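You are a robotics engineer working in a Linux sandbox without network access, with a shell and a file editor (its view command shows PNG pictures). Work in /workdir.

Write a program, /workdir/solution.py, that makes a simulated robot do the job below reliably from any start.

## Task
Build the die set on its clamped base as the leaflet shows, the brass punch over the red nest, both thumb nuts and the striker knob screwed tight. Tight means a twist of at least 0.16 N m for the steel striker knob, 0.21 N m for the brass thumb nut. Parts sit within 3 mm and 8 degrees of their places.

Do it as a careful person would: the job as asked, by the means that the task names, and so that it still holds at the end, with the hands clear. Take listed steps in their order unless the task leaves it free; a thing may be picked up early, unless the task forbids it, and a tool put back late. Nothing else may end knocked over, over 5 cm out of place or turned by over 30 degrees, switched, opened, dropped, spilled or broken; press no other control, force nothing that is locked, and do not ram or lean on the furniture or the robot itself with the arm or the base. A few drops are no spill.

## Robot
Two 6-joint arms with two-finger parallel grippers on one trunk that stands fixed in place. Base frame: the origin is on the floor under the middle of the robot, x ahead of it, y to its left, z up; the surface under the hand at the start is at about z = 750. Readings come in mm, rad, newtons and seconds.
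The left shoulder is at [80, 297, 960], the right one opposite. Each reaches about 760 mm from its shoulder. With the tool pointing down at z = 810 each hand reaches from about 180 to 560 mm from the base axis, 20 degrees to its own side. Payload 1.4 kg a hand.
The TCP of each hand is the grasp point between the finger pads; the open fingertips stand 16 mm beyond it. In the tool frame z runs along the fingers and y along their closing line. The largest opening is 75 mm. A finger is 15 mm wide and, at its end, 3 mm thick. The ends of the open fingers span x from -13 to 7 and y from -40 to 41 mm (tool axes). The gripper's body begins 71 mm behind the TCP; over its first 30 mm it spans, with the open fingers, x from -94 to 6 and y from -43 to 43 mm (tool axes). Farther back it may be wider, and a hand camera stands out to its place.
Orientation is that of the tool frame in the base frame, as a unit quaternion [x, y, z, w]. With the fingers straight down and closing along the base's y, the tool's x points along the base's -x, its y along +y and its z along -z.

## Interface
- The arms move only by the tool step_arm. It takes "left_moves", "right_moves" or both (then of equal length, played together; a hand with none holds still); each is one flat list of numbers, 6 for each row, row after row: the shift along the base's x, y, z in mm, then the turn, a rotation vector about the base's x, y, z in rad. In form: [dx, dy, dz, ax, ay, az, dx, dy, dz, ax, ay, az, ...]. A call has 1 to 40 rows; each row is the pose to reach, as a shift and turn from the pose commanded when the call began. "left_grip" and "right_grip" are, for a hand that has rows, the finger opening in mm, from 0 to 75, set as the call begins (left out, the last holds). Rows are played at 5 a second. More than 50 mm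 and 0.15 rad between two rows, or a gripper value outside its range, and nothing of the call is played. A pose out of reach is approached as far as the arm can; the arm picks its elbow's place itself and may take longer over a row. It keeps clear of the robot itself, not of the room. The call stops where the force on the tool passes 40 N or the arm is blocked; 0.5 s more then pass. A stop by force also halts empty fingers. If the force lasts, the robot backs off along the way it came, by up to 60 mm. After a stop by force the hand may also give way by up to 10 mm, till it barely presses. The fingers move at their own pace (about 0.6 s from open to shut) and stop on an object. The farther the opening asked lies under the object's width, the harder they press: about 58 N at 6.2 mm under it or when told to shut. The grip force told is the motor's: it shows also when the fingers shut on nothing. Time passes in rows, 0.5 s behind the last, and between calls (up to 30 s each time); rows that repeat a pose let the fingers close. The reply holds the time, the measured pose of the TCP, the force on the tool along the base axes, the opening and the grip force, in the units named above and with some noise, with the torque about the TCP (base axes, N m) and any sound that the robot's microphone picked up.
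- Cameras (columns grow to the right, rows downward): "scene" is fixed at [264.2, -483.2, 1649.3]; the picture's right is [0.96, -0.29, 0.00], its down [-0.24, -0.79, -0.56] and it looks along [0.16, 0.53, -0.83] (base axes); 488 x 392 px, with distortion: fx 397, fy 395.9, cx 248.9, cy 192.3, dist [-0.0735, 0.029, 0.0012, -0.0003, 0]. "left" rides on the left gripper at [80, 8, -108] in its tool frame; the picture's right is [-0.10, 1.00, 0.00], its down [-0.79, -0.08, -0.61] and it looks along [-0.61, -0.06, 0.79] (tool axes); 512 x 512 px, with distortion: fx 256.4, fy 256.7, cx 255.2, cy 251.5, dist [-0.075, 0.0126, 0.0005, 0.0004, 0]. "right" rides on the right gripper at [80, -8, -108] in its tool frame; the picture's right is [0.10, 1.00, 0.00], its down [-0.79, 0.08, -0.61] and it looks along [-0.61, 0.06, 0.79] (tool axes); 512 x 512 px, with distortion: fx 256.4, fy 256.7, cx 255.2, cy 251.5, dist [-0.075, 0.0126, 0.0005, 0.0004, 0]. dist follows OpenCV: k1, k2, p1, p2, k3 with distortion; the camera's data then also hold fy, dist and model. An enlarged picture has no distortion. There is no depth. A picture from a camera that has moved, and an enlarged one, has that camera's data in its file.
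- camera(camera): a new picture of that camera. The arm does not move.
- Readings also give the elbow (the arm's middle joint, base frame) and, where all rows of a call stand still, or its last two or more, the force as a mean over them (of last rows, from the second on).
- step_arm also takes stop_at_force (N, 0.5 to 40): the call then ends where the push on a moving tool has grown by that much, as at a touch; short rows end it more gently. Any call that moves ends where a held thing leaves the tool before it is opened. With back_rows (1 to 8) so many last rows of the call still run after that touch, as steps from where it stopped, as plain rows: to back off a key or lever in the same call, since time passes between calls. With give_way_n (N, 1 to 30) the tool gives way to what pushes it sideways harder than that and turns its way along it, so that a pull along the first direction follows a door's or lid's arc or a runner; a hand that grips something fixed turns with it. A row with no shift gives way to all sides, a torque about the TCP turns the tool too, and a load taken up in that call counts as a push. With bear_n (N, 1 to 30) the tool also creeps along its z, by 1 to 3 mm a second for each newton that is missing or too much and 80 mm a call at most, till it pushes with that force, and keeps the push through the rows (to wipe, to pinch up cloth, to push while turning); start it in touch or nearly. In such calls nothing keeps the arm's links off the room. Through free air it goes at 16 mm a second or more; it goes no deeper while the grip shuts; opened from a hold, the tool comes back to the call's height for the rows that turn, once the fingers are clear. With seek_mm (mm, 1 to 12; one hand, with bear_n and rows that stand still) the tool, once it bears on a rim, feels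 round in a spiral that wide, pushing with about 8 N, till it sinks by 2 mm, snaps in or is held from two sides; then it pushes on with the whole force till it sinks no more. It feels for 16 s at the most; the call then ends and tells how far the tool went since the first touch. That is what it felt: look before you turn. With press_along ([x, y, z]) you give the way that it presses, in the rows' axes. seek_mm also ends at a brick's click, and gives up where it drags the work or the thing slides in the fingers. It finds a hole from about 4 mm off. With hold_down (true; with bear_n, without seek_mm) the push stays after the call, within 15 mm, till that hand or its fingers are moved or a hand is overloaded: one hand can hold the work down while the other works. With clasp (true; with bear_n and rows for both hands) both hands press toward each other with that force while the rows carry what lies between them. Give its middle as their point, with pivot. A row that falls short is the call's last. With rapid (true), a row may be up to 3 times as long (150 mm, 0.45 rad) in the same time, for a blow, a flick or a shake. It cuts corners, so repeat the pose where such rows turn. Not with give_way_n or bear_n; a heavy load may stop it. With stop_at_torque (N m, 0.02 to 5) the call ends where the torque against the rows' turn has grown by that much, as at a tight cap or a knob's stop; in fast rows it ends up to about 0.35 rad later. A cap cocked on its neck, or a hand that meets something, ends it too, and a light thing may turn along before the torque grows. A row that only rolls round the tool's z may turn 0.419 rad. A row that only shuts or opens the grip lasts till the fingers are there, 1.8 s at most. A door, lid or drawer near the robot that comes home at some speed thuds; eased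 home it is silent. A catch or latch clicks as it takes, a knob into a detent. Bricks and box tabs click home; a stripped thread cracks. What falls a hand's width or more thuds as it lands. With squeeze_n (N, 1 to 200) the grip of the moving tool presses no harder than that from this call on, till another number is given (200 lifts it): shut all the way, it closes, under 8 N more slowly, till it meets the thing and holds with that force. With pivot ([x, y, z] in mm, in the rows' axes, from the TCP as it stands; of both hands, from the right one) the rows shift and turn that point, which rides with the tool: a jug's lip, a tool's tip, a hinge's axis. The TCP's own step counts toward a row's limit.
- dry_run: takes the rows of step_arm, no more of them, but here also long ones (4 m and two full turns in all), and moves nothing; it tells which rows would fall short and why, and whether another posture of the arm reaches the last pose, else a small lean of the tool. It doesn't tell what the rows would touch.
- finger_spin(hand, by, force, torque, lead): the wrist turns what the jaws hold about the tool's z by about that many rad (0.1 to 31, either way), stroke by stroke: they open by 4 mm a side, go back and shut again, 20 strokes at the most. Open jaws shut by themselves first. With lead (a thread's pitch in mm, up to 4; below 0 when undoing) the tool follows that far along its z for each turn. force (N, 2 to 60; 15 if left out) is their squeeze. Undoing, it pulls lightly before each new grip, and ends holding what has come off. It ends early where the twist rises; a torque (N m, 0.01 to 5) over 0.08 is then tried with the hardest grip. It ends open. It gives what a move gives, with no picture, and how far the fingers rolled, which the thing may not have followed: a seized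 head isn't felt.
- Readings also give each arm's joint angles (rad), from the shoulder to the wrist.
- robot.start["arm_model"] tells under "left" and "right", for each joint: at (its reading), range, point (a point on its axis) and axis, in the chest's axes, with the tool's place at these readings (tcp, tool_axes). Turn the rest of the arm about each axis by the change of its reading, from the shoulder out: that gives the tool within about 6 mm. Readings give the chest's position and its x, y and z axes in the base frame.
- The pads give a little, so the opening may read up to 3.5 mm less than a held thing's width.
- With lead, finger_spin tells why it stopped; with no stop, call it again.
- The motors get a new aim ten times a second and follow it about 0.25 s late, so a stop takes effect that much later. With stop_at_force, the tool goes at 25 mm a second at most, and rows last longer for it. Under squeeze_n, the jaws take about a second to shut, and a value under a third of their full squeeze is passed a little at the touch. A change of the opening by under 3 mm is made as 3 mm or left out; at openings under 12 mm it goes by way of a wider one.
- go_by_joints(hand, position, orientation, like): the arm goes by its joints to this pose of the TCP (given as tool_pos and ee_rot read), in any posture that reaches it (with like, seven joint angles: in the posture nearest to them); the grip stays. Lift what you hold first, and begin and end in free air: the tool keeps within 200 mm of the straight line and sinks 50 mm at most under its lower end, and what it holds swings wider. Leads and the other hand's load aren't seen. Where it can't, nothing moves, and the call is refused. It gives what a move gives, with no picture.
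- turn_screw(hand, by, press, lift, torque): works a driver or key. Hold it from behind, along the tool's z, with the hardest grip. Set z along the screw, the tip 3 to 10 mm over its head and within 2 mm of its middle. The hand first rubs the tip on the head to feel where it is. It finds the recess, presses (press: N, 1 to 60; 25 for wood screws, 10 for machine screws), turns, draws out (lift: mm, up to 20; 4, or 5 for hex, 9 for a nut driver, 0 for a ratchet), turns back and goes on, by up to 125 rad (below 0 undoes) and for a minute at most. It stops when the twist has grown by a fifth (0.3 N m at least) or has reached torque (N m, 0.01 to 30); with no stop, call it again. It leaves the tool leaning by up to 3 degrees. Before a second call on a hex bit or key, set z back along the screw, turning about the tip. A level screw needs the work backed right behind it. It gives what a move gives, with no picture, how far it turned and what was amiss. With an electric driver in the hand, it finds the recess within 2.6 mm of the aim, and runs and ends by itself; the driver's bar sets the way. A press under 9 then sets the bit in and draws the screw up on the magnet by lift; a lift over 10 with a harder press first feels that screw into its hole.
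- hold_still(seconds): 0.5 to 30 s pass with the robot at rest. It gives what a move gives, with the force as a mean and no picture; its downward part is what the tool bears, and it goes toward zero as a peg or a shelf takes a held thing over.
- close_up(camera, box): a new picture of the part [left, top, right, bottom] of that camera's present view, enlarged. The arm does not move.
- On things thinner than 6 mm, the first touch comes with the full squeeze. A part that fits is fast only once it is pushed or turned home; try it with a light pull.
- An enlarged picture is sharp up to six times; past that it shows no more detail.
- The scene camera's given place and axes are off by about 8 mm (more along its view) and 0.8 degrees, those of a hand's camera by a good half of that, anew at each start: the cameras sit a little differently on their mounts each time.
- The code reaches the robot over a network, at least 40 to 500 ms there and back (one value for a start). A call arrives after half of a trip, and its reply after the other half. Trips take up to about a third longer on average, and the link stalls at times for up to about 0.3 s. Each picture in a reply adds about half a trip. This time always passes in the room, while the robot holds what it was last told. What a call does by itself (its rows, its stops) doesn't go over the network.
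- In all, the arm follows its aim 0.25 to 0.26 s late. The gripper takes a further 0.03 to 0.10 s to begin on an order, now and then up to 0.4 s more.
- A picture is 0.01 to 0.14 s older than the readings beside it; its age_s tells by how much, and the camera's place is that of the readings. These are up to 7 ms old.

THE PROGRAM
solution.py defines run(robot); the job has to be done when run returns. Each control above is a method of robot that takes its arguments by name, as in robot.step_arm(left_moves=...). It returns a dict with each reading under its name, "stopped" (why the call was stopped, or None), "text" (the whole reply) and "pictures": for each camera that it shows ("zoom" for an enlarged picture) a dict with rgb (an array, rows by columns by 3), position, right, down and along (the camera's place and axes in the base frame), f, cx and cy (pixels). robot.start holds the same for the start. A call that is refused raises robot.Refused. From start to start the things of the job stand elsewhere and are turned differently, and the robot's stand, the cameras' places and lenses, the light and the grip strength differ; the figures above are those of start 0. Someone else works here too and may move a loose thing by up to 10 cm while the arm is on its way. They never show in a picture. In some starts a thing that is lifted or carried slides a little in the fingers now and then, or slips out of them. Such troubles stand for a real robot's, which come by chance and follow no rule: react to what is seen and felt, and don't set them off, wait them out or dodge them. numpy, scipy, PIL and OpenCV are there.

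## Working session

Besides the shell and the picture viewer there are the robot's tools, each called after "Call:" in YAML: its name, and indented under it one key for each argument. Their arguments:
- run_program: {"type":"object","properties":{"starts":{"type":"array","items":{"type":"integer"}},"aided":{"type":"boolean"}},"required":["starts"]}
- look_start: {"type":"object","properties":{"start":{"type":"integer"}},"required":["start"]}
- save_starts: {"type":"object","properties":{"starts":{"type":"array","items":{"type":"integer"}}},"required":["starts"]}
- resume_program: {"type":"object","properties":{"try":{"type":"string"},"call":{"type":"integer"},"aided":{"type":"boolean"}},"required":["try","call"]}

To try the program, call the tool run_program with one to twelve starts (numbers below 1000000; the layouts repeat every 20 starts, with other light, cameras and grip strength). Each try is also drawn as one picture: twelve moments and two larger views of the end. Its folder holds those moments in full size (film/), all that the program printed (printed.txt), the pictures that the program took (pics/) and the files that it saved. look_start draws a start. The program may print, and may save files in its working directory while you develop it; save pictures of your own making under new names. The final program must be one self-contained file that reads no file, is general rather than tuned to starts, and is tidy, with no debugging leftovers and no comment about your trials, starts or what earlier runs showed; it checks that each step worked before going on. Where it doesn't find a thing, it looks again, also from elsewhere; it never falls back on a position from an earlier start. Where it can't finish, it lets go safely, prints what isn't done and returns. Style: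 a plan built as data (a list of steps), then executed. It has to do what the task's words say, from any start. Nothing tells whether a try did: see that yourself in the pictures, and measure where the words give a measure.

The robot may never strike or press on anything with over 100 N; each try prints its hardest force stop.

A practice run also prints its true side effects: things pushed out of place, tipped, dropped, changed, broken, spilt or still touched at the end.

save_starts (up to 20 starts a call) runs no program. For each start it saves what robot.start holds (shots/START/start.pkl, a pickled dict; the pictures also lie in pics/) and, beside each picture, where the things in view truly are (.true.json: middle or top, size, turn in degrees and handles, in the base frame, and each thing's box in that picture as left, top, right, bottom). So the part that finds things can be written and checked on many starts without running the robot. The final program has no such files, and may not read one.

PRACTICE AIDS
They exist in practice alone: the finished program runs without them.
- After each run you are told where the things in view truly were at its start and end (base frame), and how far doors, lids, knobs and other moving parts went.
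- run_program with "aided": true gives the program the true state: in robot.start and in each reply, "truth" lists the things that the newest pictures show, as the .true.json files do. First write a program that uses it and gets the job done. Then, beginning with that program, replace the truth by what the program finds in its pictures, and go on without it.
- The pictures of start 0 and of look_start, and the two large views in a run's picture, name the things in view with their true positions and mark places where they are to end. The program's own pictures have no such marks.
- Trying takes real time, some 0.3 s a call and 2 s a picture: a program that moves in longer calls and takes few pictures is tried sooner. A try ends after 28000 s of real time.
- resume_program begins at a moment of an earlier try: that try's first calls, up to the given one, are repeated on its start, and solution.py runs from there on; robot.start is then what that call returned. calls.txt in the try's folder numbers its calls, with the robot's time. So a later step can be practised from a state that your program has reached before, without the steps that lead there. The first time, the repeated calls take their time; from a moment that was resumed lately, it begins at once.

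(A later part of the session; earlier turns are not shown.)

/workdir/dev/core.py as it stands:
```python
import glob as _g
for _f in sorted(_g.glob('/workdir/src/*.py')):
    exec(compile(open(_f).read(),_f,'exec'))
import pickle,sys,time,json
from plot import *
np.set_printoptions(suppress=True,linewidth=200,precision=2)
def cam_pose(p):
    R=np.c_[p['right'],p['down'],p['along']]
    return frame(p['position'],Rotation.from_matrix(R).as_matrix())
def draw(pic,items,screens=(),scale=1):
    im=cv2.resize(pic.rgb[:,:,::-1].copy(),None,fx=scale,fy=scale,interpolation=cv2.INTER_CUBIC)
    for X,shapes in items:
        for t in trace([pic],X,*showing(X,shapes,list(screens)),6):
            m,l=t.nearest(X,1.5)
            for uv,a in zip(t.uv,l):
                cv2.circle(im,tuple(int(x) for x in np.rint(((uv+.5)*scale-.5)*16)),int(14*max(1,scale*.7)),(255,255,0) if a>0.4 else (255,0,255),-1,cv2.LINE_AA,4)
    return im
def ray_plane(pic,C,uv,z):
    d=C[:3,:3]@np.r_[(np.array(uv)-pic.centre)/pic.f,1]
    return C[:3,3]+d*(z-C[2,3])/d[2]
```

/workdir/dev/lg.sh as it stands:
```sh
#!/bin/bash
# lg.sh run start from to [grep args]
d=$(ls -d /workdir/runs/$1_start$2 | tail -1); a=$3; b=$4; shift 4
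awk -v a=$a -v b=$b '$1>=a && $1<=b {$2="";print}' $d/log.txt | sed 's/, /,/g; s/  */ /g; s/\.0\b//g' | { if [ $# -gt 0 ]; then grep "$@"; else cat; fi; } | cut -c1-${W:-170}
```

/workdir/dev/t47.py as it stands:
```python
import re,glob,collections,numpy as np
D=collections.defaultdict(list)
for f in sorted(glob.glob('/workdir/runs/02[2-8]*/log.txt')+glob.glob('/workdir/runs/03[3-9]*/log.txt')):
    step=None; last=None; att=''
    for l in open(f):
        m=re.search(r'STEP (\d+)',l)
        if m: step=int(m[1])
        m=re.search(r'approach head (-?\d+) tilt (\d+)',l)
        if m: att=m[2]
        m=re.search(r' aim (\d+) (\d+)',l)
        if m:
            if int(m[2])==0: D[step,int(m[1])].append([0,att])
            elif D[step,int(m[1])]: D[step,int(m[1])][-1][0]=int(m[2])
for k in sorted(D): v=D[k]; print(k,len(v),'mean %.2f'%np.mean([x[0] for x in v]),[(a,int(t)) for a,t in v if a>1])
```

Call:
run_program:
  starts: [259,241,254,240,242,243,245,246,247,248,250,251]
  aided: true

```text
start 259: the program ran to its end; ended at 609 s after 331 calls; force stops 0; side effects: none; picture: runs/035_start259/film.png
truly, at the start (base frame, mm): silver punch plate middle [556.0, -225.0, 772.0], turned -92.0 degrees; green backing plate middle [641.0, -228.0, 771.0], turned -92.0 degrees; red nest middle [446.0, 194.0, 771.0], turned -95.0 degrees; yellow die spring middle [579.0, 297.0, 789.0], turned -95.0 degrees; bronze bush middle [568.0, 182.0, 774.0], turned -95.0 degrees; brass punch middle [570.0, -18.0, 775.0], turned -85.0 degrees; blue nest middle [455.0, 305.0, 771.0], turned -95.0 degrees; yellow die spring middle [574.0, 239.0, 789.0], turned -95.0 degrees; bronze bush middle [508.0, 187.0, 774.0], turned -95.0 degrees; black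 punch middle [561.0, 92.0, 775.0], turned -85.0 degrees; steel striker knob middle [566.0, 37.0, 789.0], turned -85.0 degrees; brass thumb nut middle [517.0, 302.0, 766.0], turned -95.0 degrees; brass thumb nut middle [513.0, 244.0, 766.0], turned -95.0 degrees; plate rest middle [601.0, -226.0, 758.0], turned -92.0 degrees; steel weight middle [460.0, 490.0, 759.0], turned -90.0 degrees; steel weight middle [460.0, 546.0, 759.0], turned -90.0 degrees
truly, at the end (base frame, mm): silver punch plate middle [484.0, 9.0, 842.0], turned -90.0 degrees; green backing plate middle [641.0, -228.0, 771.0], turned -92.0 degrees; red nest middle [484.0, 32.0, 772.0], turned -79.0 degrees; yellow die spring middle [484.0, 74.0, 798.0], turned -160.0 degrees; bronze bush middle [484.0, -54.0, 843.0], turned -141.0 degrees; brass punch middle [570.0, -18.0, 775.0], turned -85.0 degrees; blue nest middle [484.0, -13.0, 772.0], turned 180.0 degrees; yellow die spring middle [484.0, -54.0, 798.0], turned -129.0 degrees; bronze bush middle [484.0, 74.0, 843.0], turned -161.0 degrees; black punch middle [561.0, 92.0, 775.0], turned -85.0 degrees; steel striker knob middle [566.0, 37.0, 789.0], turned -85.0 degrees; steel weight middle [460.0, 434.0, 759.0], turned -90.0 degrees; steel weight middle [460.0, 490.0, 759.0], turned -90.0 degrees; wooden peg board middle [511.0, 245.0, 763.0], turned -95.0 degrees; gold collar middle [520.0, 434.0, 758.0], turned -90.0 degrees; steel weight middle [460.0, 546.0, 759.0], turned -90.0 degrees

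start 241: the program ran to its end; ended at 1824 s after 765 calls; force stops 0; side effects: none; picture: runs/035_start241/film.png
truly, at the start (base frame, mm): silver punch plate middle [442.0, -250.0, 772.0], turned -105.0 degrees; green backing plate middle [524.0, -272.0, 771.0], turned -105.0 degrees; red nest middle [349.0, 220.0, 771.0], turned -103.0 degrees; yellow die spring middle [495.0, 304.0, 789.0], turned -103.0 degrees; bronze bush middle [468.0, 191.0, 774.0], turned -103.0 degrees; brass punch middle [585.0, -16.0, 775.0], turned -83.0 degrees; blue nest middle [374.0, 329.0, 771.0], turned -103.0 degrees; yellow die spring middle [482.0, 247.0, 789.0], turned -103.0 degrees; bronze bush middle [409.0, 204.0, 774.0], turned -103.0 degrees; black punch middle [572.0, 93.0, 775.0], turned -83.0 degrees; steel striker knob middle [579.0, 38.0, 789.0], turned -83.0 degrees; brass thumb nut middle [435.0, 317.0, 766.0], turned -103.0 degrees; brass thumb nut middle [422.0, 261.0, 766.0], turned -103.0 degrees; plate rest middle [486.0, -262.0, 758.0], turned -105.0 degrees; wooden peg board middle [420.0, 261.0, 763.0], turned -103.0 degrees; steel weight middle [460.0, 434.0, 759.0], turned -90.0 degrees
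truly, at the end (base frame, mm): silver punch plate middle [484.0, 10.0, 842.0], turned -90.0 degrees; green backing plate middle [484.0, 9.0, 863.0], turned -90.0 degrees; red nest middle [484.0, 34.0, 772.0], turned 10.0 degrees; yellow die spring middle [484.0, 74.0, 798.0], turned 162.0 degrees; bronze bush middle [484.0, -54.0, 843.0], turned -150.0 degrees; brass punch middle [484.0, 33.0, 839.0], turned -141.0 degrees; blue nest middle [484.0, -13.0, 772.0], turned 99.0 degrees; yellow die spring middle [484.0, -55.0, 798.0], turned 179.0 degrees; bronze bush middle [484.0, 74.0, 843.0], turned 179.0 degrees; black punch middle [485.0, -13.0, 839.0], turned -149.0 degrees; steel striker knob middle [484.0, 9.0, 874.0], turned 11.0 degrees; brass thumb nut middle [484.0, -54.0, 876.0], turned -89.0 degrees; brass thumb nut middle [484.0, 74.0, 876.0], turned -83.0 degrees; wooden peg board middle [420.0, 261.0, 763.0], turned -103.0 degrees; steel weight middle [460.0, 434.0, 759.0], turned -90.0 degrees; plate rest middle [486.0, -262.0, 758.0], turned -105.0 degrees

start 254: the program ran to its end; ended at 1918 s after 821 calls; force stops 0; side effects: none; picture: runs/035_start254/film.png
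truly, at the start (base frame, mm): silver punch plate middle [458.0, -275.0, 772.0], turned -86.0 degrees; green backing plate middle [543.0, -269.0, 771.0], turned -86.0 degrees; red nest middle [385.0, 154.0, 771.0], turned -61.0 degrees; yellow die spring middle [439.0, 313.0, 789.0], turned -61.0 degrees; bronze bush middle [493.0, 210.0, 774.0], turned -61.0 degrees; brass punch middle [633.0, -14.0, 775.0], turned -68.0 degrees; blue nest middle [331.0, 252.0, 771.0], turned -61.0 degrees; yellow die spring middle [467.0, 262.0, 789.0], turned -61.0 degrees; bronze bush middle [440.0, 182.0, 774.0], turned -61.0 degrees; black punch middle [592.0, 88.0, 775.0], turned -68.0 degrees; steel striker knob middle [612.0, 37.0, 789.0], turned -68.0 degrees; brass thumb nut middle [384.0, 283.0, 766.0], turned -61.0 degrees; brass thumb nut middle [412.0, 232.0, 766.0], turned -61.0 degrees; plate rest middle [503.0, -272.0, 758.0], turned -86.0 degrees; wooden peg board middle [410.0, 231.0, 763.0], turned -61.0 degrees; steel weight middle [460.0, 434.0, 759.0], turned -90.0 degrees
truly, at the end (base frame, mm): silver punch plate middle [484.0, 10.0, 842.0], turned 90.0 degrees; green backing plate middle [484.0, 10.0, 863.0], turned 90.0 degrees; red nest middle [485.0, 33.0, 772.0], turned -79.0 degrees; yellow die spring middle [484.0, 75.0, 798.0], turned 169.0 degrees; bronze bush middle [484.0, -54.0, 843.0], turned -50.0 degrees; blue nest middle [484.0, -13.0, 772.0], turned 159.0 degrees; yellow die spring middle [483.0, -54.0, 798.0], turned -46.0 degrees; bronze bush middle [484.0, 74.0, 843.0], turned -50.0 degrees; black punch middle [484.0, -13.0, 839.0], turned -127.0 degrees; steel striker knob middle [484.0, 10.0, 874.0], turned -68.0 degrees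; brass thumb nut middle [484.0, -54.0, 876.0], turned -61.0 degrees; brass thumb nut middle [484.0, 74.0, 876.0], turned -7.0 degrees; wooden peg board middle [411.0, 231.0, 763.0], turned -61.0 degrees; steel weight middle [460.0, 434.0, 759.0], turned -90.0 degrees; steel weight middle [460.0, 490.0, 759.0], turned -90.0 degrees; plate rest middle [503.0, -272.0, 758.0], turned -86.0 degrees

start 240: the program ran to its end; ended at 1826 s after 806 calls; force stops 0; side effects: none; picture: runs/035_start240/film.png
truly, at the start (base frame, mm): silver punch plate middle [475.0, -261.0, 772.0], turned -61.0 degrees; green backing plate middle [550.0, -220.0, 771.0], turned -61.0 degrees; red nest middle [406.0, 131.0, 771.0], turned -64.0 degrees; yellow die spring middle [469.0, 287.0, 789.0], turned -64.0 degrees; bronze bush middle [517.0, 181.0, 774.0], turned -64.0 degrees; brass punch middle [619.0, -8.0, 775.0], turned -85.0 degrees; blue nest middle [358.0, 232.0, 771.0], turned -64.0 degrees; yellow die spring middle [494.0, 235.0, 789.0], turned -64.0 degrees; bronze bush middle [463.0, 156.0, 774.0], turned -64.0 degrees; black punch middle [610.0, 101.0, 775.0], turned -85.0 degrees; steel striker knob middle [614.0, 47.0, 789.0], turned -85.0 degrees; brass thumb nut middle [413.0, 260.0, 766.0], turned -64.0 degrees; brass thumb nut middle [438.0, 208.0, 766.0], turned -64.0 degrees; plate rest middle [515.0, -239.0, 758.0], turned -61.0 degrees; wooden peg board middle [436.0, 207.0, 763.0], turned -64.0 degrees; steel weight middle [460.0, 434.0, 759.0], turned -90.0 degrees
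truly, at the end (base frame, mm): silver punch plate middle [484.0, 9.0, 842.0], turned 90.0 degrees; green backing plate middle [484.0, 9.0, 863.0], turned 90.0 degrees; red nest middle [484.0, 33.0, 772.0], turned -70.0 degrees; yellow die spring middle [484.0, 74.0, 798.0], turned -116.0 degrees; bronze bush middle [484.0, -54.0, 843.0], turned -100.0 degrees; blue nest middle [485.0, -13.0, 772.0], turned -159.0 degrees; yellow die spring middle [484.0, -54.0, 798.0], turned -122.0 degrees; bronze bush middle [484.0, 74.0, 843.0], turned -120.0 degrees; black punch middle [484.0, -14.0, 839.0], turned -152.0 degrees; steel striker knob middle [484.0, 9.0, 874.0], turned -100.0 degrees; brass thumb nut middle [484.0, -54.0, 876.0], turned -118.0 degrees; brass thumb nut middle [484.0, 74.0, 876.0], turned -54.0 degrees; steel weight middle [460.0, 434.0, 759.0], turned -90.0 degrees; wooden peg board middle [436.0, 207.0, 763.0], turned -64.0 degrees; steel weight middle [460.0, 490.0, 759.0], turned -90.0 degrees; plate rest middle [515.0, -239.0, 758.0], turned -61.0 degrees

start 242: the program ran to its end; ended at 1904 s after 742 calls; force stops 0; side effects: none; picture: runs/035_start242/film.png
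truly, at the start (base frame, mm): silver punch plate middle [484.0, -225.0, 772.0], turned -105.0 degrees; green backing plate middle [566.0, -247.0, 771.0], turned -105.0 degrees; red nest middle [375.0, 193.0, 771.0], turned -82.0 degrees; yellow die spring middle [481.0, 324.0, 789.0], turned -82.0 degrees; bronze bush middle [496.0, 209.0, 774.0], turned -82.0 degrees; brass punch middle [608.0, 69.0, 775.0], turned -78.0 degrees; blue nest middle [359.0, 304.0, 771.0], turned -82.0 degrees; yellow die spring middle [490.0, 266.0, 789.0], turned -82.0 degrees; bronze bush middle [437.0, 200.0, 774.0], turned -82.0 degrees; black punch middle [587.0, 176.0, 775.0], turned -78.0 degrees; steel striker knob middle [597.0, 122.0, 789.0], turned -78.0 degrees; brass thumb nut middle [420.0, 315.0, 766.0], turned -82.0 degrees; brass thumb nut middle [428.0, 257.0, 766.0], turned -82.0 degrees; plate rest middle [527.0, -237.0, 758.0], turned -105.0 degrees; wooden peg board middle [426.0, 257.0, 763.0], turned -82.0 degrees; steel weight middle [460.0, 434.0, 759.0], turned -90.0 degrees
truly, at the end (base frame, mm): silver punch plate middle [485.0, 9.0, 842.0], turned -90.0 degrees; green backing plate middle [484.0, 10.0, 863.0], turned -90.0 degrees; red nest middle [484.0, 34.0, 772.0], turned 42.0 degrees; yellow die spring middle [484.0, 74.0, 798.0], turned -81.0 degrees; bronze bush middle [484.0, -54.0, 843.0], turned -111.0 degrees; blue nest middle [484.0, -13.0, 772.0], turned -110.0 degrees; yellow die spring middle [484.0, -54.0, 798.0], turned -75.0 degrees; bronze bush middle [484.0, 74.0, 843.0], turned -105.0 degrees; black punch middle [484.0, -14.0, 839.0], turned -91.0 degrees; steel striker knob middle [484.0, 10.0, 874.0], turned -123.0 degrees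; brass thumb nut middle [484.0, -54.0, 876.0], turned -86.0 degrees; brass thumb nut middle [484.0, 74.0, 876.0], turned -46.0 degrees; wooden peg board middle [426.0, 257.0, 763.0], turned -82.0 degrees; steel weight middle [460.0, 434.0, 759.0], turned -90.0 degrees; steel weight middle [460.0, 490.0, 759.0], turned -90.0 degrees; gold collar middle [520.0, 434.0, 758.0], turned -90.0 degrees

start 243: the program ran to its end; ended at 1850 s after 751 calls; force stops 0; side effects: none; picture: runs/035_start243/film.png
truly, at the start (base frame, mm): silver punch plate middle [356.0, -241.0, 772.0], turned -58.0 degrees; green backing plate middle [428.0, -195.0, 771.0], turned -58.0 degrees; red nest middle [438.0, 165.0, 771.0], turned -62.0 degrees; yellow die spring middle [495.0, 323.0, 789.0], turned -62.0 degrees; bronze bush middle [547.0, 220.0, 774.0], turned -62.0 degrees; brass punch middle [665.0, -65.0, 775.0], turned -67.0 degrees; blue nest middle [386.0, 264.0, 771.0], turned -62.0 degrees; yellow die spring middle [522.0, 272.0, 789.0], turned -62.0 degrees; bronze bush middle [494.0, 192.0, 774.0], turned -62.0 degrees; black punch middle [621.0, 36.0, 775.0], turned -67.0 degrees; steel striker knob middle [643.0, -15.0, 789.0], turned -67.0 degrees; brass thumb nut middle [440.0, 294.0, 766.0], turned -62.0 degrees; brass thumb nut middle [467.0, 243.0, 766.0], turned -62.0 degrees; wooden peg board middle [465.0, 242.0, 763.0], turned -62.0 degrees; plate rest middle [394.0, -217.0, 758.0], turned -58.0 degrees; steel weight middle [460.0, 434.0, 759.0], turned -90.0 degrees
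truly, at the end (base frame, mm): silver punch plate middle [484.0, 11.0, 842.0], turned 90.0 degrees; green backing plate middle [484.0, 9.0, 863.0], turned 90.0 degrees; red nest middle [484.0, 33.0, 772.0], turned -91.0 degrees; yellow die spring middle [484.0, 74.0, 798.0], turned -49.0 degrees; bronze bush middle [484.0, -54.0, 843.0], turned -71.0 degrees; blue nest middle [484.0, -13.0, 772.0], turned -80.0 degrees; yellow die spring middle [484.0, -54.0, 798.0], turned -81.0 degrees; bronze bush middle [484.0, 74.0, 843.0], turned -110.0 degrees; steel striker knob middle [484.0, 9.0, 874.0], turned -87.0 degrees; brass thumb nut middle [484.0, -54.0, 876.0], turned -54.0 degrees; brass thumb nut middle [484.0, 74.0, 876.0], turned -23.0 degrees; plate rest middle [394.0, -217.0, 758.0], turned -58.0 degrees; steel weight middle [460.0, 434.0, 759.0], turned -90.0 degrees; wooden peg board middle [465.0, 242.0, 763.0], turned -62.0 degrees; steel weight middle [460.0, 490.0, 759.0], turned -90.0 degrees; gold collar middle [520.0, 434.0, 758.0], turned -90.0 degrees

start 245: the program ran to its end; ended at 1868 s after 818 calls; force stops 0; side effects: none; picture: runs/035_start245/film.png
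truly, at the start (base frame, mm): silver punch plate middle [482.0, -190.0, 772.0], turned -95.0 degrees; green backing plate middle [567.0, -197.0, 771.0], turned -95.0 degrees; red nest middle [385.0, 231.0, 771.0], turned -99.0 degrees; yellow die spring middle [525.0, 325.0, 789.0], turned -99.0 degrees; bronze bush middle [506.0, 211.0, 774.0], turned -99.0 degrees; brass punch middle [647.0, -56.0, 775.0], turned -74.0 degrees; blue nest middle [402.0, 342.0, 771.0], turned -99.0 degrees; yellow die spring middle [516.0, 268.0, 789.0], turned -99.0 degrees; bronze bush middle [446.0, 220.0, 774.0], turned -99.0 degrees; black punch middle [617.0, 49.0, 775.0], turned -74.0 degrees; steel striker knob middle [632.0, -3.0, 789.0], turned -74.0 degrees; brass thumb nut middle [464.0, 334.0, 766.0], turned -99.0 degrees; brass thumb nut middle [455.0, 277.0, 766.0], turned -99.0 degrees; plate rest middle [527.0, -194.0, 758.0], turned -95.0 degrees; wooden peg board middle [453.0, 277.0, 763.0], turned -99.0 degrees; steel weight middle [460.0, 434.0, 759.0], turned -90.0 degrees
truly, at the end (base frame, mm): silver punch plate middle [484.0, 9.0, 842.0], turned -90.0 degrees; green backing plate middle [484.0, 9.0, 863.0], turned -90.0 degrees; red nest middle [484.0, 33.0, 772.0], turned 11.0 degrees; yellow die spring middle [484.0, 74.0, 798.0], turned -16.0 degrees; bronze bush middle [484.0, -54.0, 843.0], turned -99.0 degrees; brass punch middle [483.0, 33.0, 839.0], turned -122.0 degrees; blue nest middle [485.0, -13.0, 772.0], turned -100.0 degrees; yellow die spring middle [484.0, -55.0, 798.0], turned -129.0 degrees; bronze bush middle [484.0, 74.0, 843.0], turned -130.0 degrees; black punch middle [484.0, -14.0, 839.0], turned -129.0 degrees; steel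 striker knob middle [484.0, 9.0, 874.0], turned -115.0 degrees; brass thumb nut middle [484.0, -54.0, 876.0], turned -84.0 degrees; brass thumb nut middle [484.0, 74.0, 876.0], turned -41.0 degrees; steel weight middle [460.0, 434.0, 759.0], turned -90.0 degrees; wooden peg board middle [453.0, 277.0, 763.0], turned -99.0 degrees; steel weight middle [460.0, 490.0, 759.0], turned -90.0 degrees

start 246: the program ran to its end; ended at 1862 s after 781 calls; force stops 0; side effects: none; picture: runs/035_start246/film.png
truly, at the start (base frame, mm): silver punch plate middle [403.0, -181.0, 772.0], turned -116.0 degrees; green backing plate middle [480.0, -218.0, 771.0], turned -116.0 degrees; red nest middle [379.0, 182.0, 771.0], turned -83.0 degrees; yellow die spring middle [487.0, 311.0, 789.0], turned -83.0 degrees; bronze bush middle [500.0, 196.0, 774.0], turned -83.0 degrees; brass punch middle [598.0, -134.0, 775.0], turned -101.0 degrees; blue nest middle [365.0, 293.0, 771.0], turned -83.0 degrees; yellow die spring middle [495.0, 254.0, 789.0], turned -83.0 degrees; bronze bush middle [441.0, 188.0, 774.0], turned -83.0 degrees; black punch middle [618.0, -26.0, 775.0], turned -101.0 degrees; brass thumb nut middle [426.0, 303.0, 766.0], turned -83.0 degrees; brass thumb nut middle [433.0, 246.0, 766.0], turned -83.0 degrees; plate rest middle [444.0, -200.0, 758.0], turned -116.0 degrees; wooden peg board middle [431.0, 245.0, 763.0], turned -83.0 degrees; punch block middle [608.0, -80.0, 767.0], turned -101.0 degrees; steel weight middle [460.0, 434.0, 759.0], turned -90.0 degrees
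truly, at the end (base frame, mm): silver punch plate middle [484.0, 10.0, 842.0], turned -90.0 degrees; green backing plate middle [484.0, 10.0, 863.0], turned -90.0 degrees; red nest middle [484.0, 33.0, 772.0], turned 43.0 degrees; yellow die spring middle [484.0, 74.0, 798.0], turned -91.0 degrees; bronze bush middle [484.0, -54.0, 843.0], turned -90.0 degrees; brass punch middle [485.0, 32.0, 839.0], turned -150.0 degrees; blue nest middle [484.0, -13.0, 772.0], turned -103.0 degrees; yellow die spring middle [484.0, -54.0, 798.0], turned -72.0 degrees; bronze bush middle [484.0, 74.0, 843.0], turned -101.0 degrees; black punch middle [484.0, -13.0, 839.0], turned -170.0 degrees; steel striker knob middle [484.0, 10.0, 874.0], turned -67.0 degrees; brass thumb nut middle [484.0, -54.0, 876.0], turned -95.0 degrees; brass thumb nut middle [484.0, 74.0, 876.0], turned -38.0 degrees; wooden peg board middle [431.0, 245.0, 763.0], turned -83.0 degrees; steel weight middle [460.0, 434.0, 759.0], turned -90.0 degrees; plate rest middle [444.0, -200.0, 758.0], turned -116.0 degrees

start 247: the program ran to its end; ended at 1762 s after 759 calls; force stops 0; side effects: none; picture: runs/035_start247/film.png
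truly, at the start (base frame, mm): silver punch plate middle [495.0, -230.0, 772.0], turned -126.0 degrees; green backing plate middle [563.0, -280.0, 771.0], turned -126.0 degrees; red nest middle [459.0, 169.0, 771.0], turned -69.0 degrees; yellow die spring middle [534.0, 320.0, 789.0], turned -69.0 degrees; bronze bush middle [574.0, 211.0, 774.0], turned -69.0 degrees; brass punch middle [592.0, -26.0, 775.0], turned -79.0 degrees; blue nest middle [419.0, 274.0, 771.0], turned -69.0 degrees; yellow die spring middle [555.0, 266.0, 789.0], turned -69.0 degrees; bronze bush middle [518.0, 189.0, 774.0], turned -69.0 degrees; black punch middle [570.0, 81.0, 775.0], turned -79.0 degrees; steel striker knob middle [581.0, 28.0, 789.0], turned -79.0 degrees; brass thumb nut middle [476.0, 298.0, 766.0], turned -69.0 degrees; brass thumb nut middle [497.0, 244.0, 766.0], turned -69.0 degrees; plate rest middle [531.0, -256.0, 758.0], turned -126.0 degrees; steel weight middle [460.0, 490.0, 759.0], turned -90.0 degrees; steel weight middle [460.0, 546.0, 759.0], turned -90.0 degrees
truly, at the end (base frame, mm): silver punch plate middle [485.0, 11.0, 842.0], turned -90.0 degrees; green backing plate middle [484.0, 11.0, 863.0], turned -90.0 degrees; red nest middle [484.0, 33.0, 772.0], turned -70.0 degrees; yellow die spring middle [484.0, 74.0, 798.0], turned -150.0 degrees; bronze bush middle [484.0, -54.0, 843.0], turned -106.0 degrees; brass punch middle [485.0, 34.0, 839.0], turned -130.0 degrees; blue nest middle [484.0, -13.0, 772.0], turned -149.0 degrees; yellow die spring middle [484.0, -55.0, 798.0], turned -140.0 degrees; bronze bush middle [484.0, 74.0, 843.0], turned -149.0 degrees; black punch middle [485.0, -13.0, 839.0], turned -129.0 degrees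; steel striker knob middle [484.0, 11.0, 874.0], turned -49.0 degrees; brass thumb nut middle [484.0, -54.0, 876.0], turned -94.0 degrees; brass thumb nut middle [484.0, 74.0, 876.0], turned -46.0 degrees; steel weight middle [460.0, 434.0, 759.0], turned -90.0 degrees; steel weight middle [460.0, 490.0, 759.0], turned -90.0 degrees; wooden peg board middle [495.0, 243.0, 763.0], turned -69.0 degrees

start 248: the program ran to its end; ended at 1852 s after 742 calls; force stops 0; side effects: none; picture: runs/035_start248/film.png
truly, at the start (base frame, mm): silver punch plate middle [489.0, -196.0, 772.0], turned -88.0 degrees; green backing plate middle [574.0, -193.0, 771.0], turned -88.0 degrees; red nest middle [369.0, 204.0, 771.0], turned -107.0 degrees; yellow die spring middle [521.0, 277.0, 789.0], turned -107.0 degrees; bronze bush middle [485.0, 166.0, 774.0], turned -107.0 degrees; brass punch middle [665.0, -51.0, 775.0], turned -61.0 degrees; blue nest middle [402.0, 311.0, 771.0], turned -107.0 degrees; yellow die spring middle [504.0, 221.0, 789.0], turned -107.0 degrees; bronze bush middle [428.0, 184.0, 774.0], turned -107.0 degrees; black punch middle [612.0, 45.0, 775.0], turned -61.0 degrees; steel striker knob middle [639.0, -3.0, 789.0], turned -61.0 degrees; brass thumb nut middle [462.0, 295.0, 766.0], turned -107.0 degrees; brass thumb nut middle [445.0, 239.0, 766.0], turned -107.0 degrees; plate rest middle [534.0, -194.0, 758.0], turned -88.0 degrees; wooden peg board middle [443.0, 240.0, 763.0], turned -107.0 degrees; punch block middle [639.0, -3.0, 767.0], turned -61.0 degrees
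truly, at the end (base frame, mm): silver punch plate middle [484.0, 10.0, 842.0], turned -90.0 degrees; green backing plate middle [484.0, 10.0, 863.0], turned -90.0 degrees; red nest middle [484.0, 33.0, 772.0], turned -120.0 degrees; yellow die spring middle [484.0, 74.0, 798.0], turned -170.0 degrees; bronze bush middle [484.0, -54.0, 843.0], turned -169.0 degrees; blue nest middle [484.0, -13.0, 772.0], turned 149.0 degrees; yellow die spring middle [484.0, -54.0, 798.0], turned -163.0 degrees; bronze bush middle [484.0, 74.0, 843.0], turned 162.0 degrees; black punch middle [485.0, -13.0, 839.0], turned -112.0 degrees; steel striker knob middle [484.0, 10.0, 874.0], turned -18.0 degrees; brass thumb nut middle [484.0, -54.0, 876.0], turned -160.0 degrees; brass thumb nut middle [484.0, 74.0, 876.0], turned -106.0 degrees; wooden peg board middle [443.0, 240.0, 763.0], turned -107.0 degrees; steel weight middle [460.0, 434.0, 759.0], turned -90.0 degrees; steel weight middle [460.0, 490.0, 759.0], turned -90.0 degrees; gold collar middle [520.0, 434.0, 758.0], turned -90.0 degrees

start 250: the program ran to its end; ended at 1717 s after 771 calls; force stops 0; side effects: none; picture: runs/035_start250/film.png
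truly, at the start (base frame, mm): silver punch plate middle [479.0, -294.0, 772.0], turned -56.0 degrees; green backing plate middle [549.0, -246.0, 771.0], turned -56.0 degrees; red nest middle [398.0, 216.0, 771.0], turned -102.0 degrees; yellow die spring middle [542.0, 303.0, 789.0], turned -102.0 degrees; bronze bush middle [517.0, 190.0, 774.0], turned -102.0 degrees; brass punch middle [665.0, -68.0, 775.0], turned -59.0 degrees; blue nest middle [420.0, 326.0, 771.0], turned -102.0 degrees; yellow die spring middle [530.0, 246.0, 789.0], turned -102.0 degrees; bronze bush middle [458.0, 202.0, 774.0], turned -102.0 degrees; black punch middle [609.0, 26.0, 775.0], turned -59.0 degrees; steel striker knob middle [637.0, -21.0, 789.0], turned -59.0 degrees; brass thumb nut middle [481.0, 315.0, 766.0], turned -102.0 degrees; brass thumb nut middle [470.0, 258.0, 766.0], turned -102.0 degrees; plate rest middle [516.0, -269.0, 758.0], turned -56.0 degrees; steel weight middle [460.0, 490.0, 759.0], turned -90.0 degrees; steel weight middle [460.0, 546.0, 759.0], turned -90.0 degrees
truly, at the end (base frame, mm): silver punch plate middle [485.0, 10.0, 842.0], turned 90.0 degrees; green backing plate middle [483.0, 10.0, 863.0], turned 90.0 degrees; red nest middle [485.0, 33.0, 772.0], turned 19.0 degrees; yellow die spring middle [484.0, 74.0, 798.0], turned -120.0 degrees; bronze bush middle [484.0, -54.0, 843.0], turned -130.0 degrees; brass punch middle [485.0, 33.0, 839.0], turned -99.0 degrees; blue nest middle [484.0, -14.0, 772.0], turned -140.0 degrees; yellow die spring middle [484.0, -55.0, 798.0], turned -101.0 degrees; bronze bush middle [484.0, 74.0, 843.0], turned -139.0 degrees; steel striker knob middle [483.0, 10.0, 874.0], turned -80.0 degrees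; brass thumb nut middle [484.0, -54.0, 876.0], turned -134.0 degrees; brass thumb nut middle [484.0, 74.0, 876.0], turned -63.0 degrees; steel weight middle [460.0, 434.0, 759.0], turned -90.0 degrees; wooden peg board middle [468.0, 259.0, 763.0], turned -102.0 degrees; steel weight middle [460.0, 490.0, 759.0], turned -90.0 degrees; gold collar middle [520.0, 434.0, 758.0], turned -90.0 degrees

start 251: the program ran to its end; ended at 1703 s after 755 calls; force stops 0; side effects: none; picture: runs/035_start251/film.png
truly, at the start (base frame, mm): silver punch plate middle [406.0, -271.0, 772.0], turned -88.0 degrees; green backing plate middle [491.0, -268.0, 771.0], turned -88.0 degrees; red nest middle [407.0, 229.0, 771.0], turned -105.0 degrees; yellow die spring middle [556.0, 307.0, 789.0], turned -105.0 degrees; bronze bush middle [524.0, 196.0, 774.0], turned -105.0 degrees; brass punch middle [605.0, -70.0, 775.0], turned -125.0 degrees; blue nest middle [435.0, 337.0, 771.0], turned -105.0 degrees; yellow die spring middle [541.0, 251.0, 789.0], turned -105.0 degrees; bronze bush middle [466.0, 211.0, 774.0], turned -105.0 degrees; black punch middle [668.0, 20.0, 775.0], turned -125.0 degrees; steel striker knob middle [637.0, -25.0, 789.0], turned -125.0 degrees; brass thumb nut middle [496.0, 323.0, 766.0], turned -105.0 degrees; brass thumb nut middle [481.0, 267.0, 766.0], turned -105.0 degrees; steel weight middle [460.0, 490.0, 759.0], turned -90.0 degrees; steel weight middle [460.0, 546.0, 759.0], turned -90.0 degrees; steel weight middle [460.0, 434.0, 759.0], turned -90.0 degrees
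truly, at the end (base frame, mm): silver punch plate middle [484.0, 10.0, 842.0], turned -90.0 degrees; green backing plate middle [484.0, 10.0, 863.0], turned -90.0 degrees; red nest middle [484.0, 33.0, 772.0], turned -30.0 degrees; yellow die spring middle [484.0, 75.0, 798.0], turned -119.0 degrees; bronze bush middle [484.0, -54.0, 843.0], turned -130.0 degrees; brass punch middle [485.0, 33.0, 839.0], turned -179.0 degrees; blue nest middle [484.0, -14.0, 772.0], turned -140.0 degrees; yellow die spring middle [484.0, -54.0, 798.0], turned -139.0 degrees; bronze bush middle [484.0, 74.0, 843.0], turned -149.0 degrees; black punch middle [484.0, -13.0, 839.0], turned -180.0 degrees; steel striker knob middle [484.0, 10.0, 874.0], turned -149.0 degrees; brass thumb nut middle [484.0, -54.0, 876.0], turned -118.0 degrees; brass thumb nut middle [484.0, 74.0, 876.0], turned -75.0 degrees; plate rest middle [451.0, -269.0, 758.0], turned -88.0 degrees; steel weight middle [460.0, 434.0, 759.0], turned -90.0 degrees; wooden peg board middle [479.0, 268.0, 763.0], turned -105.0 degrees
```

```bash
cd /workdir; for s in 259 241 254 240 242 243 245 246 247 248 250 251; do echo "== $s"; grep "PRINT" runs/035_start$s/log.txt | cut -c1-140; done; W=160 dev/lg.sh 035 259 300 340; sed -i "s#'/workdir/runs/02\[2-8\]\*/log.txt')+glob.glob('/workdir/runs/03\[3-9\]\*/log.txt')#'/workdir/runs/03[5-9]*/log.txt')#" dev/t47.py; python3 dev/t47.py
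```

```text
== 259
 301  531.0 PRINT brass punch over the red nest: the punch block isn't where it was
 312  557.7 PRINT brass punch over the red nest: the brass punch and the black punch lie the other way round
 317  570.4 PRINT brass punch over the red nest: the brass punch and the black punch lie the other way round
 324  586.3 PRINT brass punch over the red nest: the brass punch and the black punch lie the other way round
 329  599.4 PRINT brass punch over the red nest: the brass punch and the black punch lie the other way round
 331  609.0 PRINT Not done: brass punch over the red nest; black punch over the blue nest; green plate on the posts; first thumb nut on its 
== 241
 305  518.3 PRINT brass punch over the red nest: the punch block isn't where it was
 527 1062.0 PRINT second thumb nut on its post: the peg board isn't where it was
 765 1824.1 PRINT The die set is built.
== 254
 821 1918.1 PRINT The die set is built.
== 240
 806 1826.0 PRINT The die set is built.
== 242
 306  575.9 PRINT brass punch over the red nest: the brass punch and the black punch lie the other way round
 742 1904.0 PRINT The die set is built.
== 243
 751 1850.1 PRINT The die set is built.
== 245
 104  179.1 PRINT first spring on its post: the first spring slipped out of the fingers
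 271  494.1 PRINT second bush on its spring: the second bush slipped out of the fingers
 818 1868.0 PRINT The die set is built.
== 246
  80  146.6 PRINT blue nest in the pocket by the blue dot: the blue nest isn't where it was
 397  696.8 PRINT green plate on the posts: the green plate slipped out of the fingers
 781 1861.8 PRINT The die set is built.
== 247
 759 1761.7 PRINT The die set is built.
== 248
 177  323.6 PRINT first bush on its spring: the first bush isn't where it was
 742 1852.1 PRINT The die set is built.
== 250
 771 1716.7 PRINT The die set is built.
== 251
 755 1702.7 PRINT The die set is built.
301 fit#98 r punch block share 0.43 n 44 moved [1.5,1.3,0.4] [0,-0.1,-0.2] r [99]
301 PRINT brass punch over the red nest: the punch block isn't where it was
306 fit#99 l punch block share 0.78 n 300 moved [1.4,-0.2,-1.1] [-0.1,0.3,-3.9] r [101]
306 grip brass punch left head -83 tilt 49 bank 0 in part 50
309 fit#100 l punch block share 0.82 n 187 moved [0.3,0.3,-0.4] [-0,-0.2,-0] r [102]
310 fit#101 l brass punch share 0.94 n 70 moved [0.6,0,-0.1] [-0,-0,0] r [103]
312 fit#102 l brass punch share 0.6 n 23 moved [-0.2,0.6,0.2] [-0.1,-0,0] r [104]
312 PRINT brass punch over the red nest: the brass punch and the black punch lie the other way round
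312 grip brass punch left head -23 tilt 19 bank 0 in part 19
316 fit#103 l punch block share 0.76 n 299 moved [-1.9,0,-0.3] [0.2,0.2,0.1] r [105]
317 fit#104 l brass punch share 0.81 n 72 moved [0,0.4,-0.6] [-0,0,-0] r [106]
317 PRINT brass punch over the red nest: the brass punch and the black punch lie the other way round
317 grip brass punch left head -83 tilt 49 bank 0 in part 50
321 fit#105 l punch block share 0.81 n 184 moved [2,-0.1,0] [-0.1,-0.2,-0.1] r [107]
322 fit#106 l brass punch share 0.92 n 69 moved [0.7,0.1,-0.1] [-0,-0,0] r [108]
324 fit#107 l brass punch share 0.57 n 21 moved [0.4,-1.4,0.4] [-0,-0,-0.1] r [109]
324 PRINT brass punch over the red nest: the brass punch and the black punch lie the other way round
324 grip brass punch left head -23 tilt 19 bank 0 in part 20
328 fit#108 l punch block share 0.73 n 290 moved [-3.1,0.9,0.3] [0.2,0.1,0.3] r [110]
329 fit#109 l brass punch share 0.82 n 74 moved [0.1,0.6,-0.7] [-0.1,0,-0] r [111]
329 PRINT brass punch over the red nest: the brass punch and the black punch lie the other way round
329 STEP 18 hands clear cpu 41
331 PRINT Not done: brass punch over the red nest; black punch over the blue nest; green plate on the posts; first thumb nut on its post; first thumb nut tight;
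(2, 8) 12 mean 0.33 [(2, 49)]
(3, 8) 12 mean 0.00 []
(4, 98) 12 mean 0.08 []
(4, 116) 12 mean 0.00 []
(5, 98) 12 mean 0.00 []
(5, 116) 12 mean 0.17 []
(6, 38) 12 mean 0.08 []
(6, 56) 12 mean 0.00 []
(7, 38) 12 mean 0.00 []
(7, 56) 12 mean 0.17 []
(8, 22) 12 mean 0.08 []
(8, 48) 12 mean 0.17 []
(9, 28) 11 mean 0.45 [(2, 39), (2, 39)]
(10, 28) 11 mean 0.18 []
(11, 8) 11 mean 0.18 []
(11, 26) 11 mean 0.18 [(2, 35)]
(12, 16) 11 mean 0.18 []
(14, 16) 11 mean 0.27 []
(16, 8) 11 mean 0.00 []
```

```bash
cd /workdir; W=160 dev/lg.sh 035 242 295 325 | grep -v "down\|look miss"; W=160 dev/lg.sh 035 241 298 318| grep -v "down\|look miss"; W=160 dev/lg.sh 035 241 520 535| grep -v "down\|look miss"; python3 dev/show.py 035 259 400 98 100 101 102; cp tmp/m.png tmp/m1.png
```

```text
297 TRUTH silver punch plate [485,9,842] -90 0
299 fit#95 r base share 0.57 n 325 moved [0.1,0.5,1.4] [0,0,-0.2] r [96]
300 fit#96 r silver plate share 0.89 n 179 moved [0.2,0.1,0] [0,-0.1,0.1] r [97]
300 measured silver plate True [([485,9,842],-90,0)]
300 STEP 9 brass punch over the red nest cpu 30
300 grip brass punch left head -38 tilt 20 bank 0 in part 20
305 fit#97 l punch block share 0.82 n 283 moved [1.2,1.4,-1] [0.1,-0.3,0.3] r [98]
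306 fit#98 l brass punch share 0.86 n 77 moved [-0.1,-0.2,-0.4] [0.1,-0,-0] r [99]
306 PRINT brass punch over the red nest: the brass punch and the black punch lie the other way round
306 grip brass punch left head -27 tilt 30 bank 0 in part 29
310 fit#99 l punch block share 0.7 n 228 moved [0.2,-0.4,0.5] [-0,-0,0.4] r [100]
311 fit#100 l brass punch share 0.89 n 72 moved [-0.5,-0.5,-0.5] [0,-0.1,0] r [101]
313 fit#101 l brass punch share 0.85 n 66 moved [-0.5,0.4,0.1] [-0,0,-0] r [102]
317 fit#102 l held brass punch share 0.94 n 79 moved [-0.7,-0.6,0.4] [0.2,-0.1,0] r [103]
317 picked 17.4 off [1,-0,-1.8] [0.1,0.4,0]
322 fit#103 l held brass punch share 0.91 n 76 moved [-0.6,-0.6,-0.4] [-0.1,0.1,0] r [104,105]
322 fit#104 l base share 0.61 n 586 moved [-1.8,1.4,0.4] [-0.2,0.1,0.5] r [104,105]
322 approach head -19 tilt 30 bank 0
325 fit#105 l held brass punch share 0.92 n 77 moved [-0.6,-0.7,-0.5] [-0.1,0.2,-0] r [106,107]
325 fit#106 l base share 0.6 n 580 moved [-1.4,0.6,-0.2] [-0.1,0,0.2] r [106,107]
298 TRUTH silver punch plate [485,10,842] -90 0
300 fit#92 r base share 0.68 n 395 moved [-0.3,-0,1] [0,0,-0] r [93]
301 fit#93 r silver plate share 0.9 n 185 moved [-0.1,0.2,0] [-0,0.1,0.2] r [94]
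301 measured silver plate True [([485,10,842],-90,0)]
301 STEP 9 brass punch over the red nest cpu 28
301 grip brass punch right head 47 tilt 34 bank 0 in part 35
305 fit#94 r punch block share 0.25 n 93 moved [-0.3,2.6,-3.3] [-0,-0.2,-0.7] r [95]
305 PRINT brass punch over the red nest: the punch block isn't where it was
310 fit#95 l punch block share 0.77 n 309 moved [2.8,0.2,-2.1] [0.1,0.3,-2.2] r [97]
310 grip brass punch right head 47 tilt 35 bank 0 in part 35
314 fit#96 r punch block share 0.75 n 290 moved [0.3,-0.4,-1.7] [-0,-0.3,-0.6] r [98]
315 fit#97 r brass punch share 0.89 n 69 moved [-0.2,0.1,-0.3] [-0.1,-0,0] r [99]
317 fit#98 r brass punch share 0.9 n 67 moved [-1.9,-0.6,0.3] [-0,-0,0.1] r [100]
520 fit#144 l first nut share 0.87 n 76 moved [-0.8,-0.7,1] [0.2,0,0] r [143]
520 measured first nut True [([435,317,766],-103,0),([484,74,876],-83,0)]
520 STEP 14 second thumb nut on its post cpu 46
520 grip second nut left head -22 tilt 29 bank 0 in part 29
523 fit#145 l peg board share 0.94 n 155 moved [0.8,0.3,-1.7] [-0.1,-0,0.1] r [144]
524 fit#146 l second nut share 0.88 n 77 moved [-0.4,-0.8,1] [-0,0,0.1] r [145]
525 TRUTH brass thumb nut [379,265,766] -106 0
526 fit#147 l second nut share 0.15 n 14 moved [-0.9,0.9,1.2] [0.2,0,0] r [146]
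527 fit#148 l peg board share 0.45 n 75 moved [1.4,0.3,0.2] [-0.1,0,-0.4] r [147]
527 PRINT second thumb nut on its post: the peg board isn't where it was
531 fit#149 l peg board share 0.48 n 113 moved [3.3,-7.3,0] [0.4,0.5,-2.7] r [149]
532 fit#150 l peg board share 0.37 n 68 moved [0.7,-3.4,-0.6] [0.1,0.1,1.4] r [150]
533 fit#151 l peg board share 0.37 n 68 moved [-3.7,-3.2,0.7] [-0.1,-0.3,-1] r [151]
```

View /workdir/tmp/m1.png

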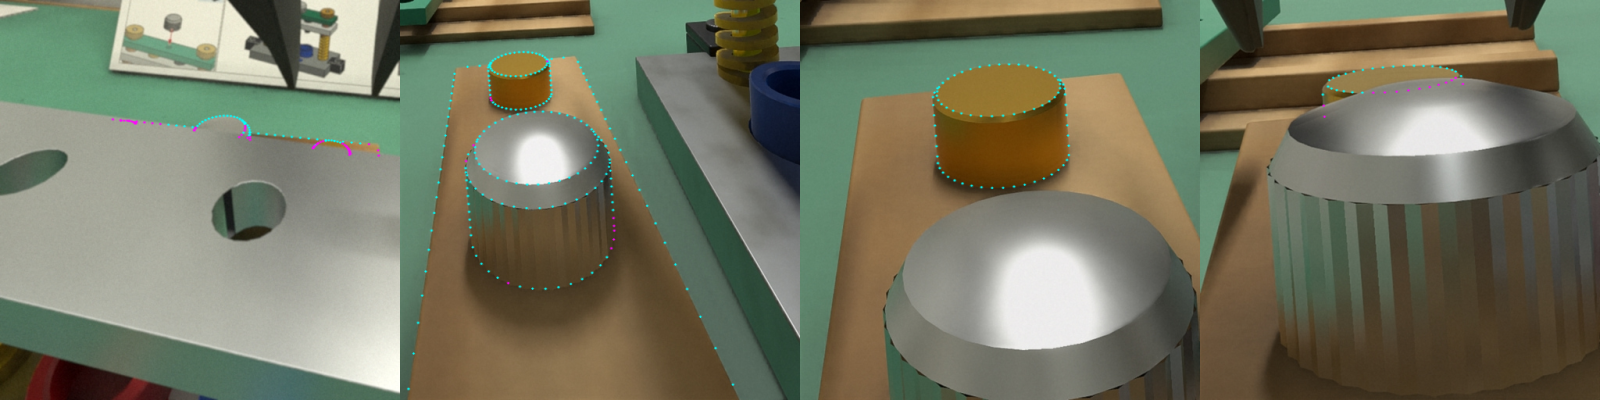

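```bash
cd /workdir; W=160 dev/lg.sh 035 241 531 560| grep -v "down\|look miss"; python3 dev/show.py 035 241 400 94! 94 148 149 150 r148 152 153
```

```text
531 fit#149 l peg board share 0.48 n 113 moved [3.3,-7.3,0] [0.4,0.5,-2.7] r [149]
532 fit#150 l peg board share 0.37 n 68 moved [0.7,-3.4,-0.6] [0.1,0.1,1.4] r [150]
533 fit#151 l peg board share 0.37 n 68 moved [-3.7,-3.2,0.7] [-0.1,-0.3,-1] r [151]
536 fit#152 l peg board share 0.49 n 81 moved [-1.5,2.5,-1.3] [0.2,-0.1,-2.6] r [153]
539 fit#153 l peg board share 0.59 n 116 moved [-0.2,-9.1,1.1] [0.3,0.1,-3] r [155]
539 grip second nut left head -52 tilt 29 bank 0 in part 29
542 fit#154 l peg board share 0.61 n 138 moved [-1.9,2.5,-2.3] [-0.4,2.3,0.4] r [156]
543 fit#155 l second nut share 0.84 n 73 moved [-0.3,0.3,0.9] [0,-0.6,-0] r [157]
545 fit#156 l second nut share 0.81 n 80 moved [-2,0.1,-0.3] [-0.1,-0.3,0] r [158]
549 fit#157 l held second nut share 0.89 n 70 moved [0.4,0,0.2] [-0.3,-0.8,0] r [159]
549 picked 28.6 off [-0.4,0.2,-1.1] [-0.3,-0.8,0]
553 fit#158 l held second nut share 0.88 n 69 moved [0.1,-0.1,-0.2] [0.1,-0,-0] r [160,161]
553 fit#159 l base share 0.68 n 662 moved [10.8,5.4,1.5] [0.9,-1.2,-1.3] r [160,161]
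553 approach head -9 tilt 28 bank 0
556 fit#160 l held second nut share 0.88 n 69 moved [0.1,-0,-0] [0.1,-0,0] r [162,163]
556 fit#161 l base share 0.68 n 647 moved [1,0.5,1.3] [0.1,-0.3,-0.3] r [162,163]
558 aim 16 0 aside [0,0] trim [0.7,0.4,1.2] miss [0.2,0.3,17.8]
```

View /workdir/tmp/m.png

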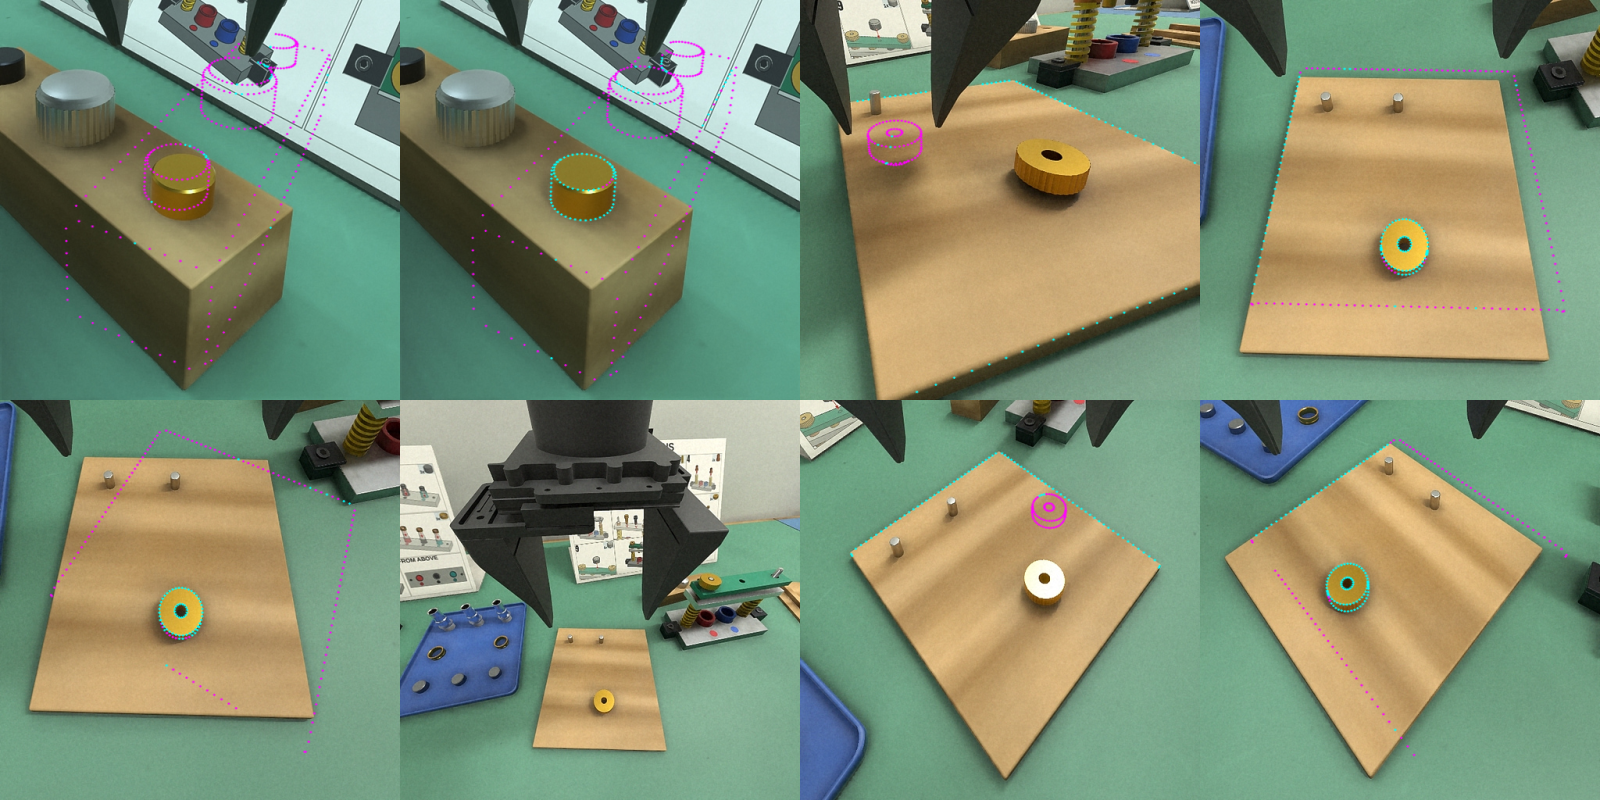

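```bash
cd /workdir; for r in 034 035; do for d in runs/${r}_start*; do echo -n "${d:14} "; awk '/STEP 1 /{exit} /fit#/ && !/fingers/ {for(i=1;i<=NF;i++) if($i=="share") {s=$(i+1); n=$(i+3)}; if (s>=0.52) printf "%s:%s/%s ", $5, s, n}' $d/log.txt; echo; done; done
```

```text
212 base:0.8/407 peg:0.76/784 punch:0.75/269 plate:0.79/480 
213 peg:0.77/814 base:0.74/345 punch:0.74/264 plate:0.81/527 
214 peg:0.71/749 punch:0.91/34 base:0.73/362 plate:0.89/565 
215 peg:0.67/633 base:0.75/269 punch:0.7/282 plate:0.84/547 
216 peg:0.71/777 base:0.69/343 punch:0.68/225 plate:0.85/513 
217 base:0.84/431 peg:0.82/866 punch:0.94/80 plate:0.79/478 
218 peg:0.67/756 base:0.69/342 punch:0.7/224 plate:0.89/573 
219 peg:0.77/826 punch:0.76/161 base:0.75/369 plate:0.85/220 
221 base:0.78/397 peg:0.74/806 punch:0.83/97 plate:0.87/562 
224 peg:0.71/757 base:0.71/303 punch:0.7/241 plate:0.87/446 
235 peg:0.77/737 base:0.86/357 punch:0.77/311 plate:0.88/571 
239 peg:0.73/764 punch:0.74/159 base:0.71/349 plate:0.79/433 
240 base:0.84/426 peg:0.76/812 punch:0.78/204 plate:0.87/555 
241 base:0.82/419 peg:0.82/895 punch:0.54/40 plate:0.88/581 
242 peg:0.75/800 punch:0.78/235 base:0.75/370 plate:0.83/521 
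243 base:0.77/392 peg:0.66/701 punch:0.73/211 plate:0.8/538 
245 base:0.82/422 peg:0.77/820 punch:0.72/254 plate:0.82/383 
246 peg:0.76/835 base:0.74/366 punch:0.78/318 plate:0.87/496 
247 base:0.83/424 peg:0.76/833 punch:0.89/98 plate:0.86/545 
248 peg:0.75/788 base:0.73/358 punch:0.79/243 plate:0.8/359 
250 peg:0.82/824 base:0.77/380 punch:0.83/259 plate:0.74/468 
251 base:0.75/383 peg:0.69/743 punch:0.71/197 plate:0.79/514 
254 peg:0.69/725 punch:0.91/47 base:0.7/349 plate:0.88/564 
259 peg:0.79/850 punch:0.78/179 base:0.76/356 plate:0.77/445 
```

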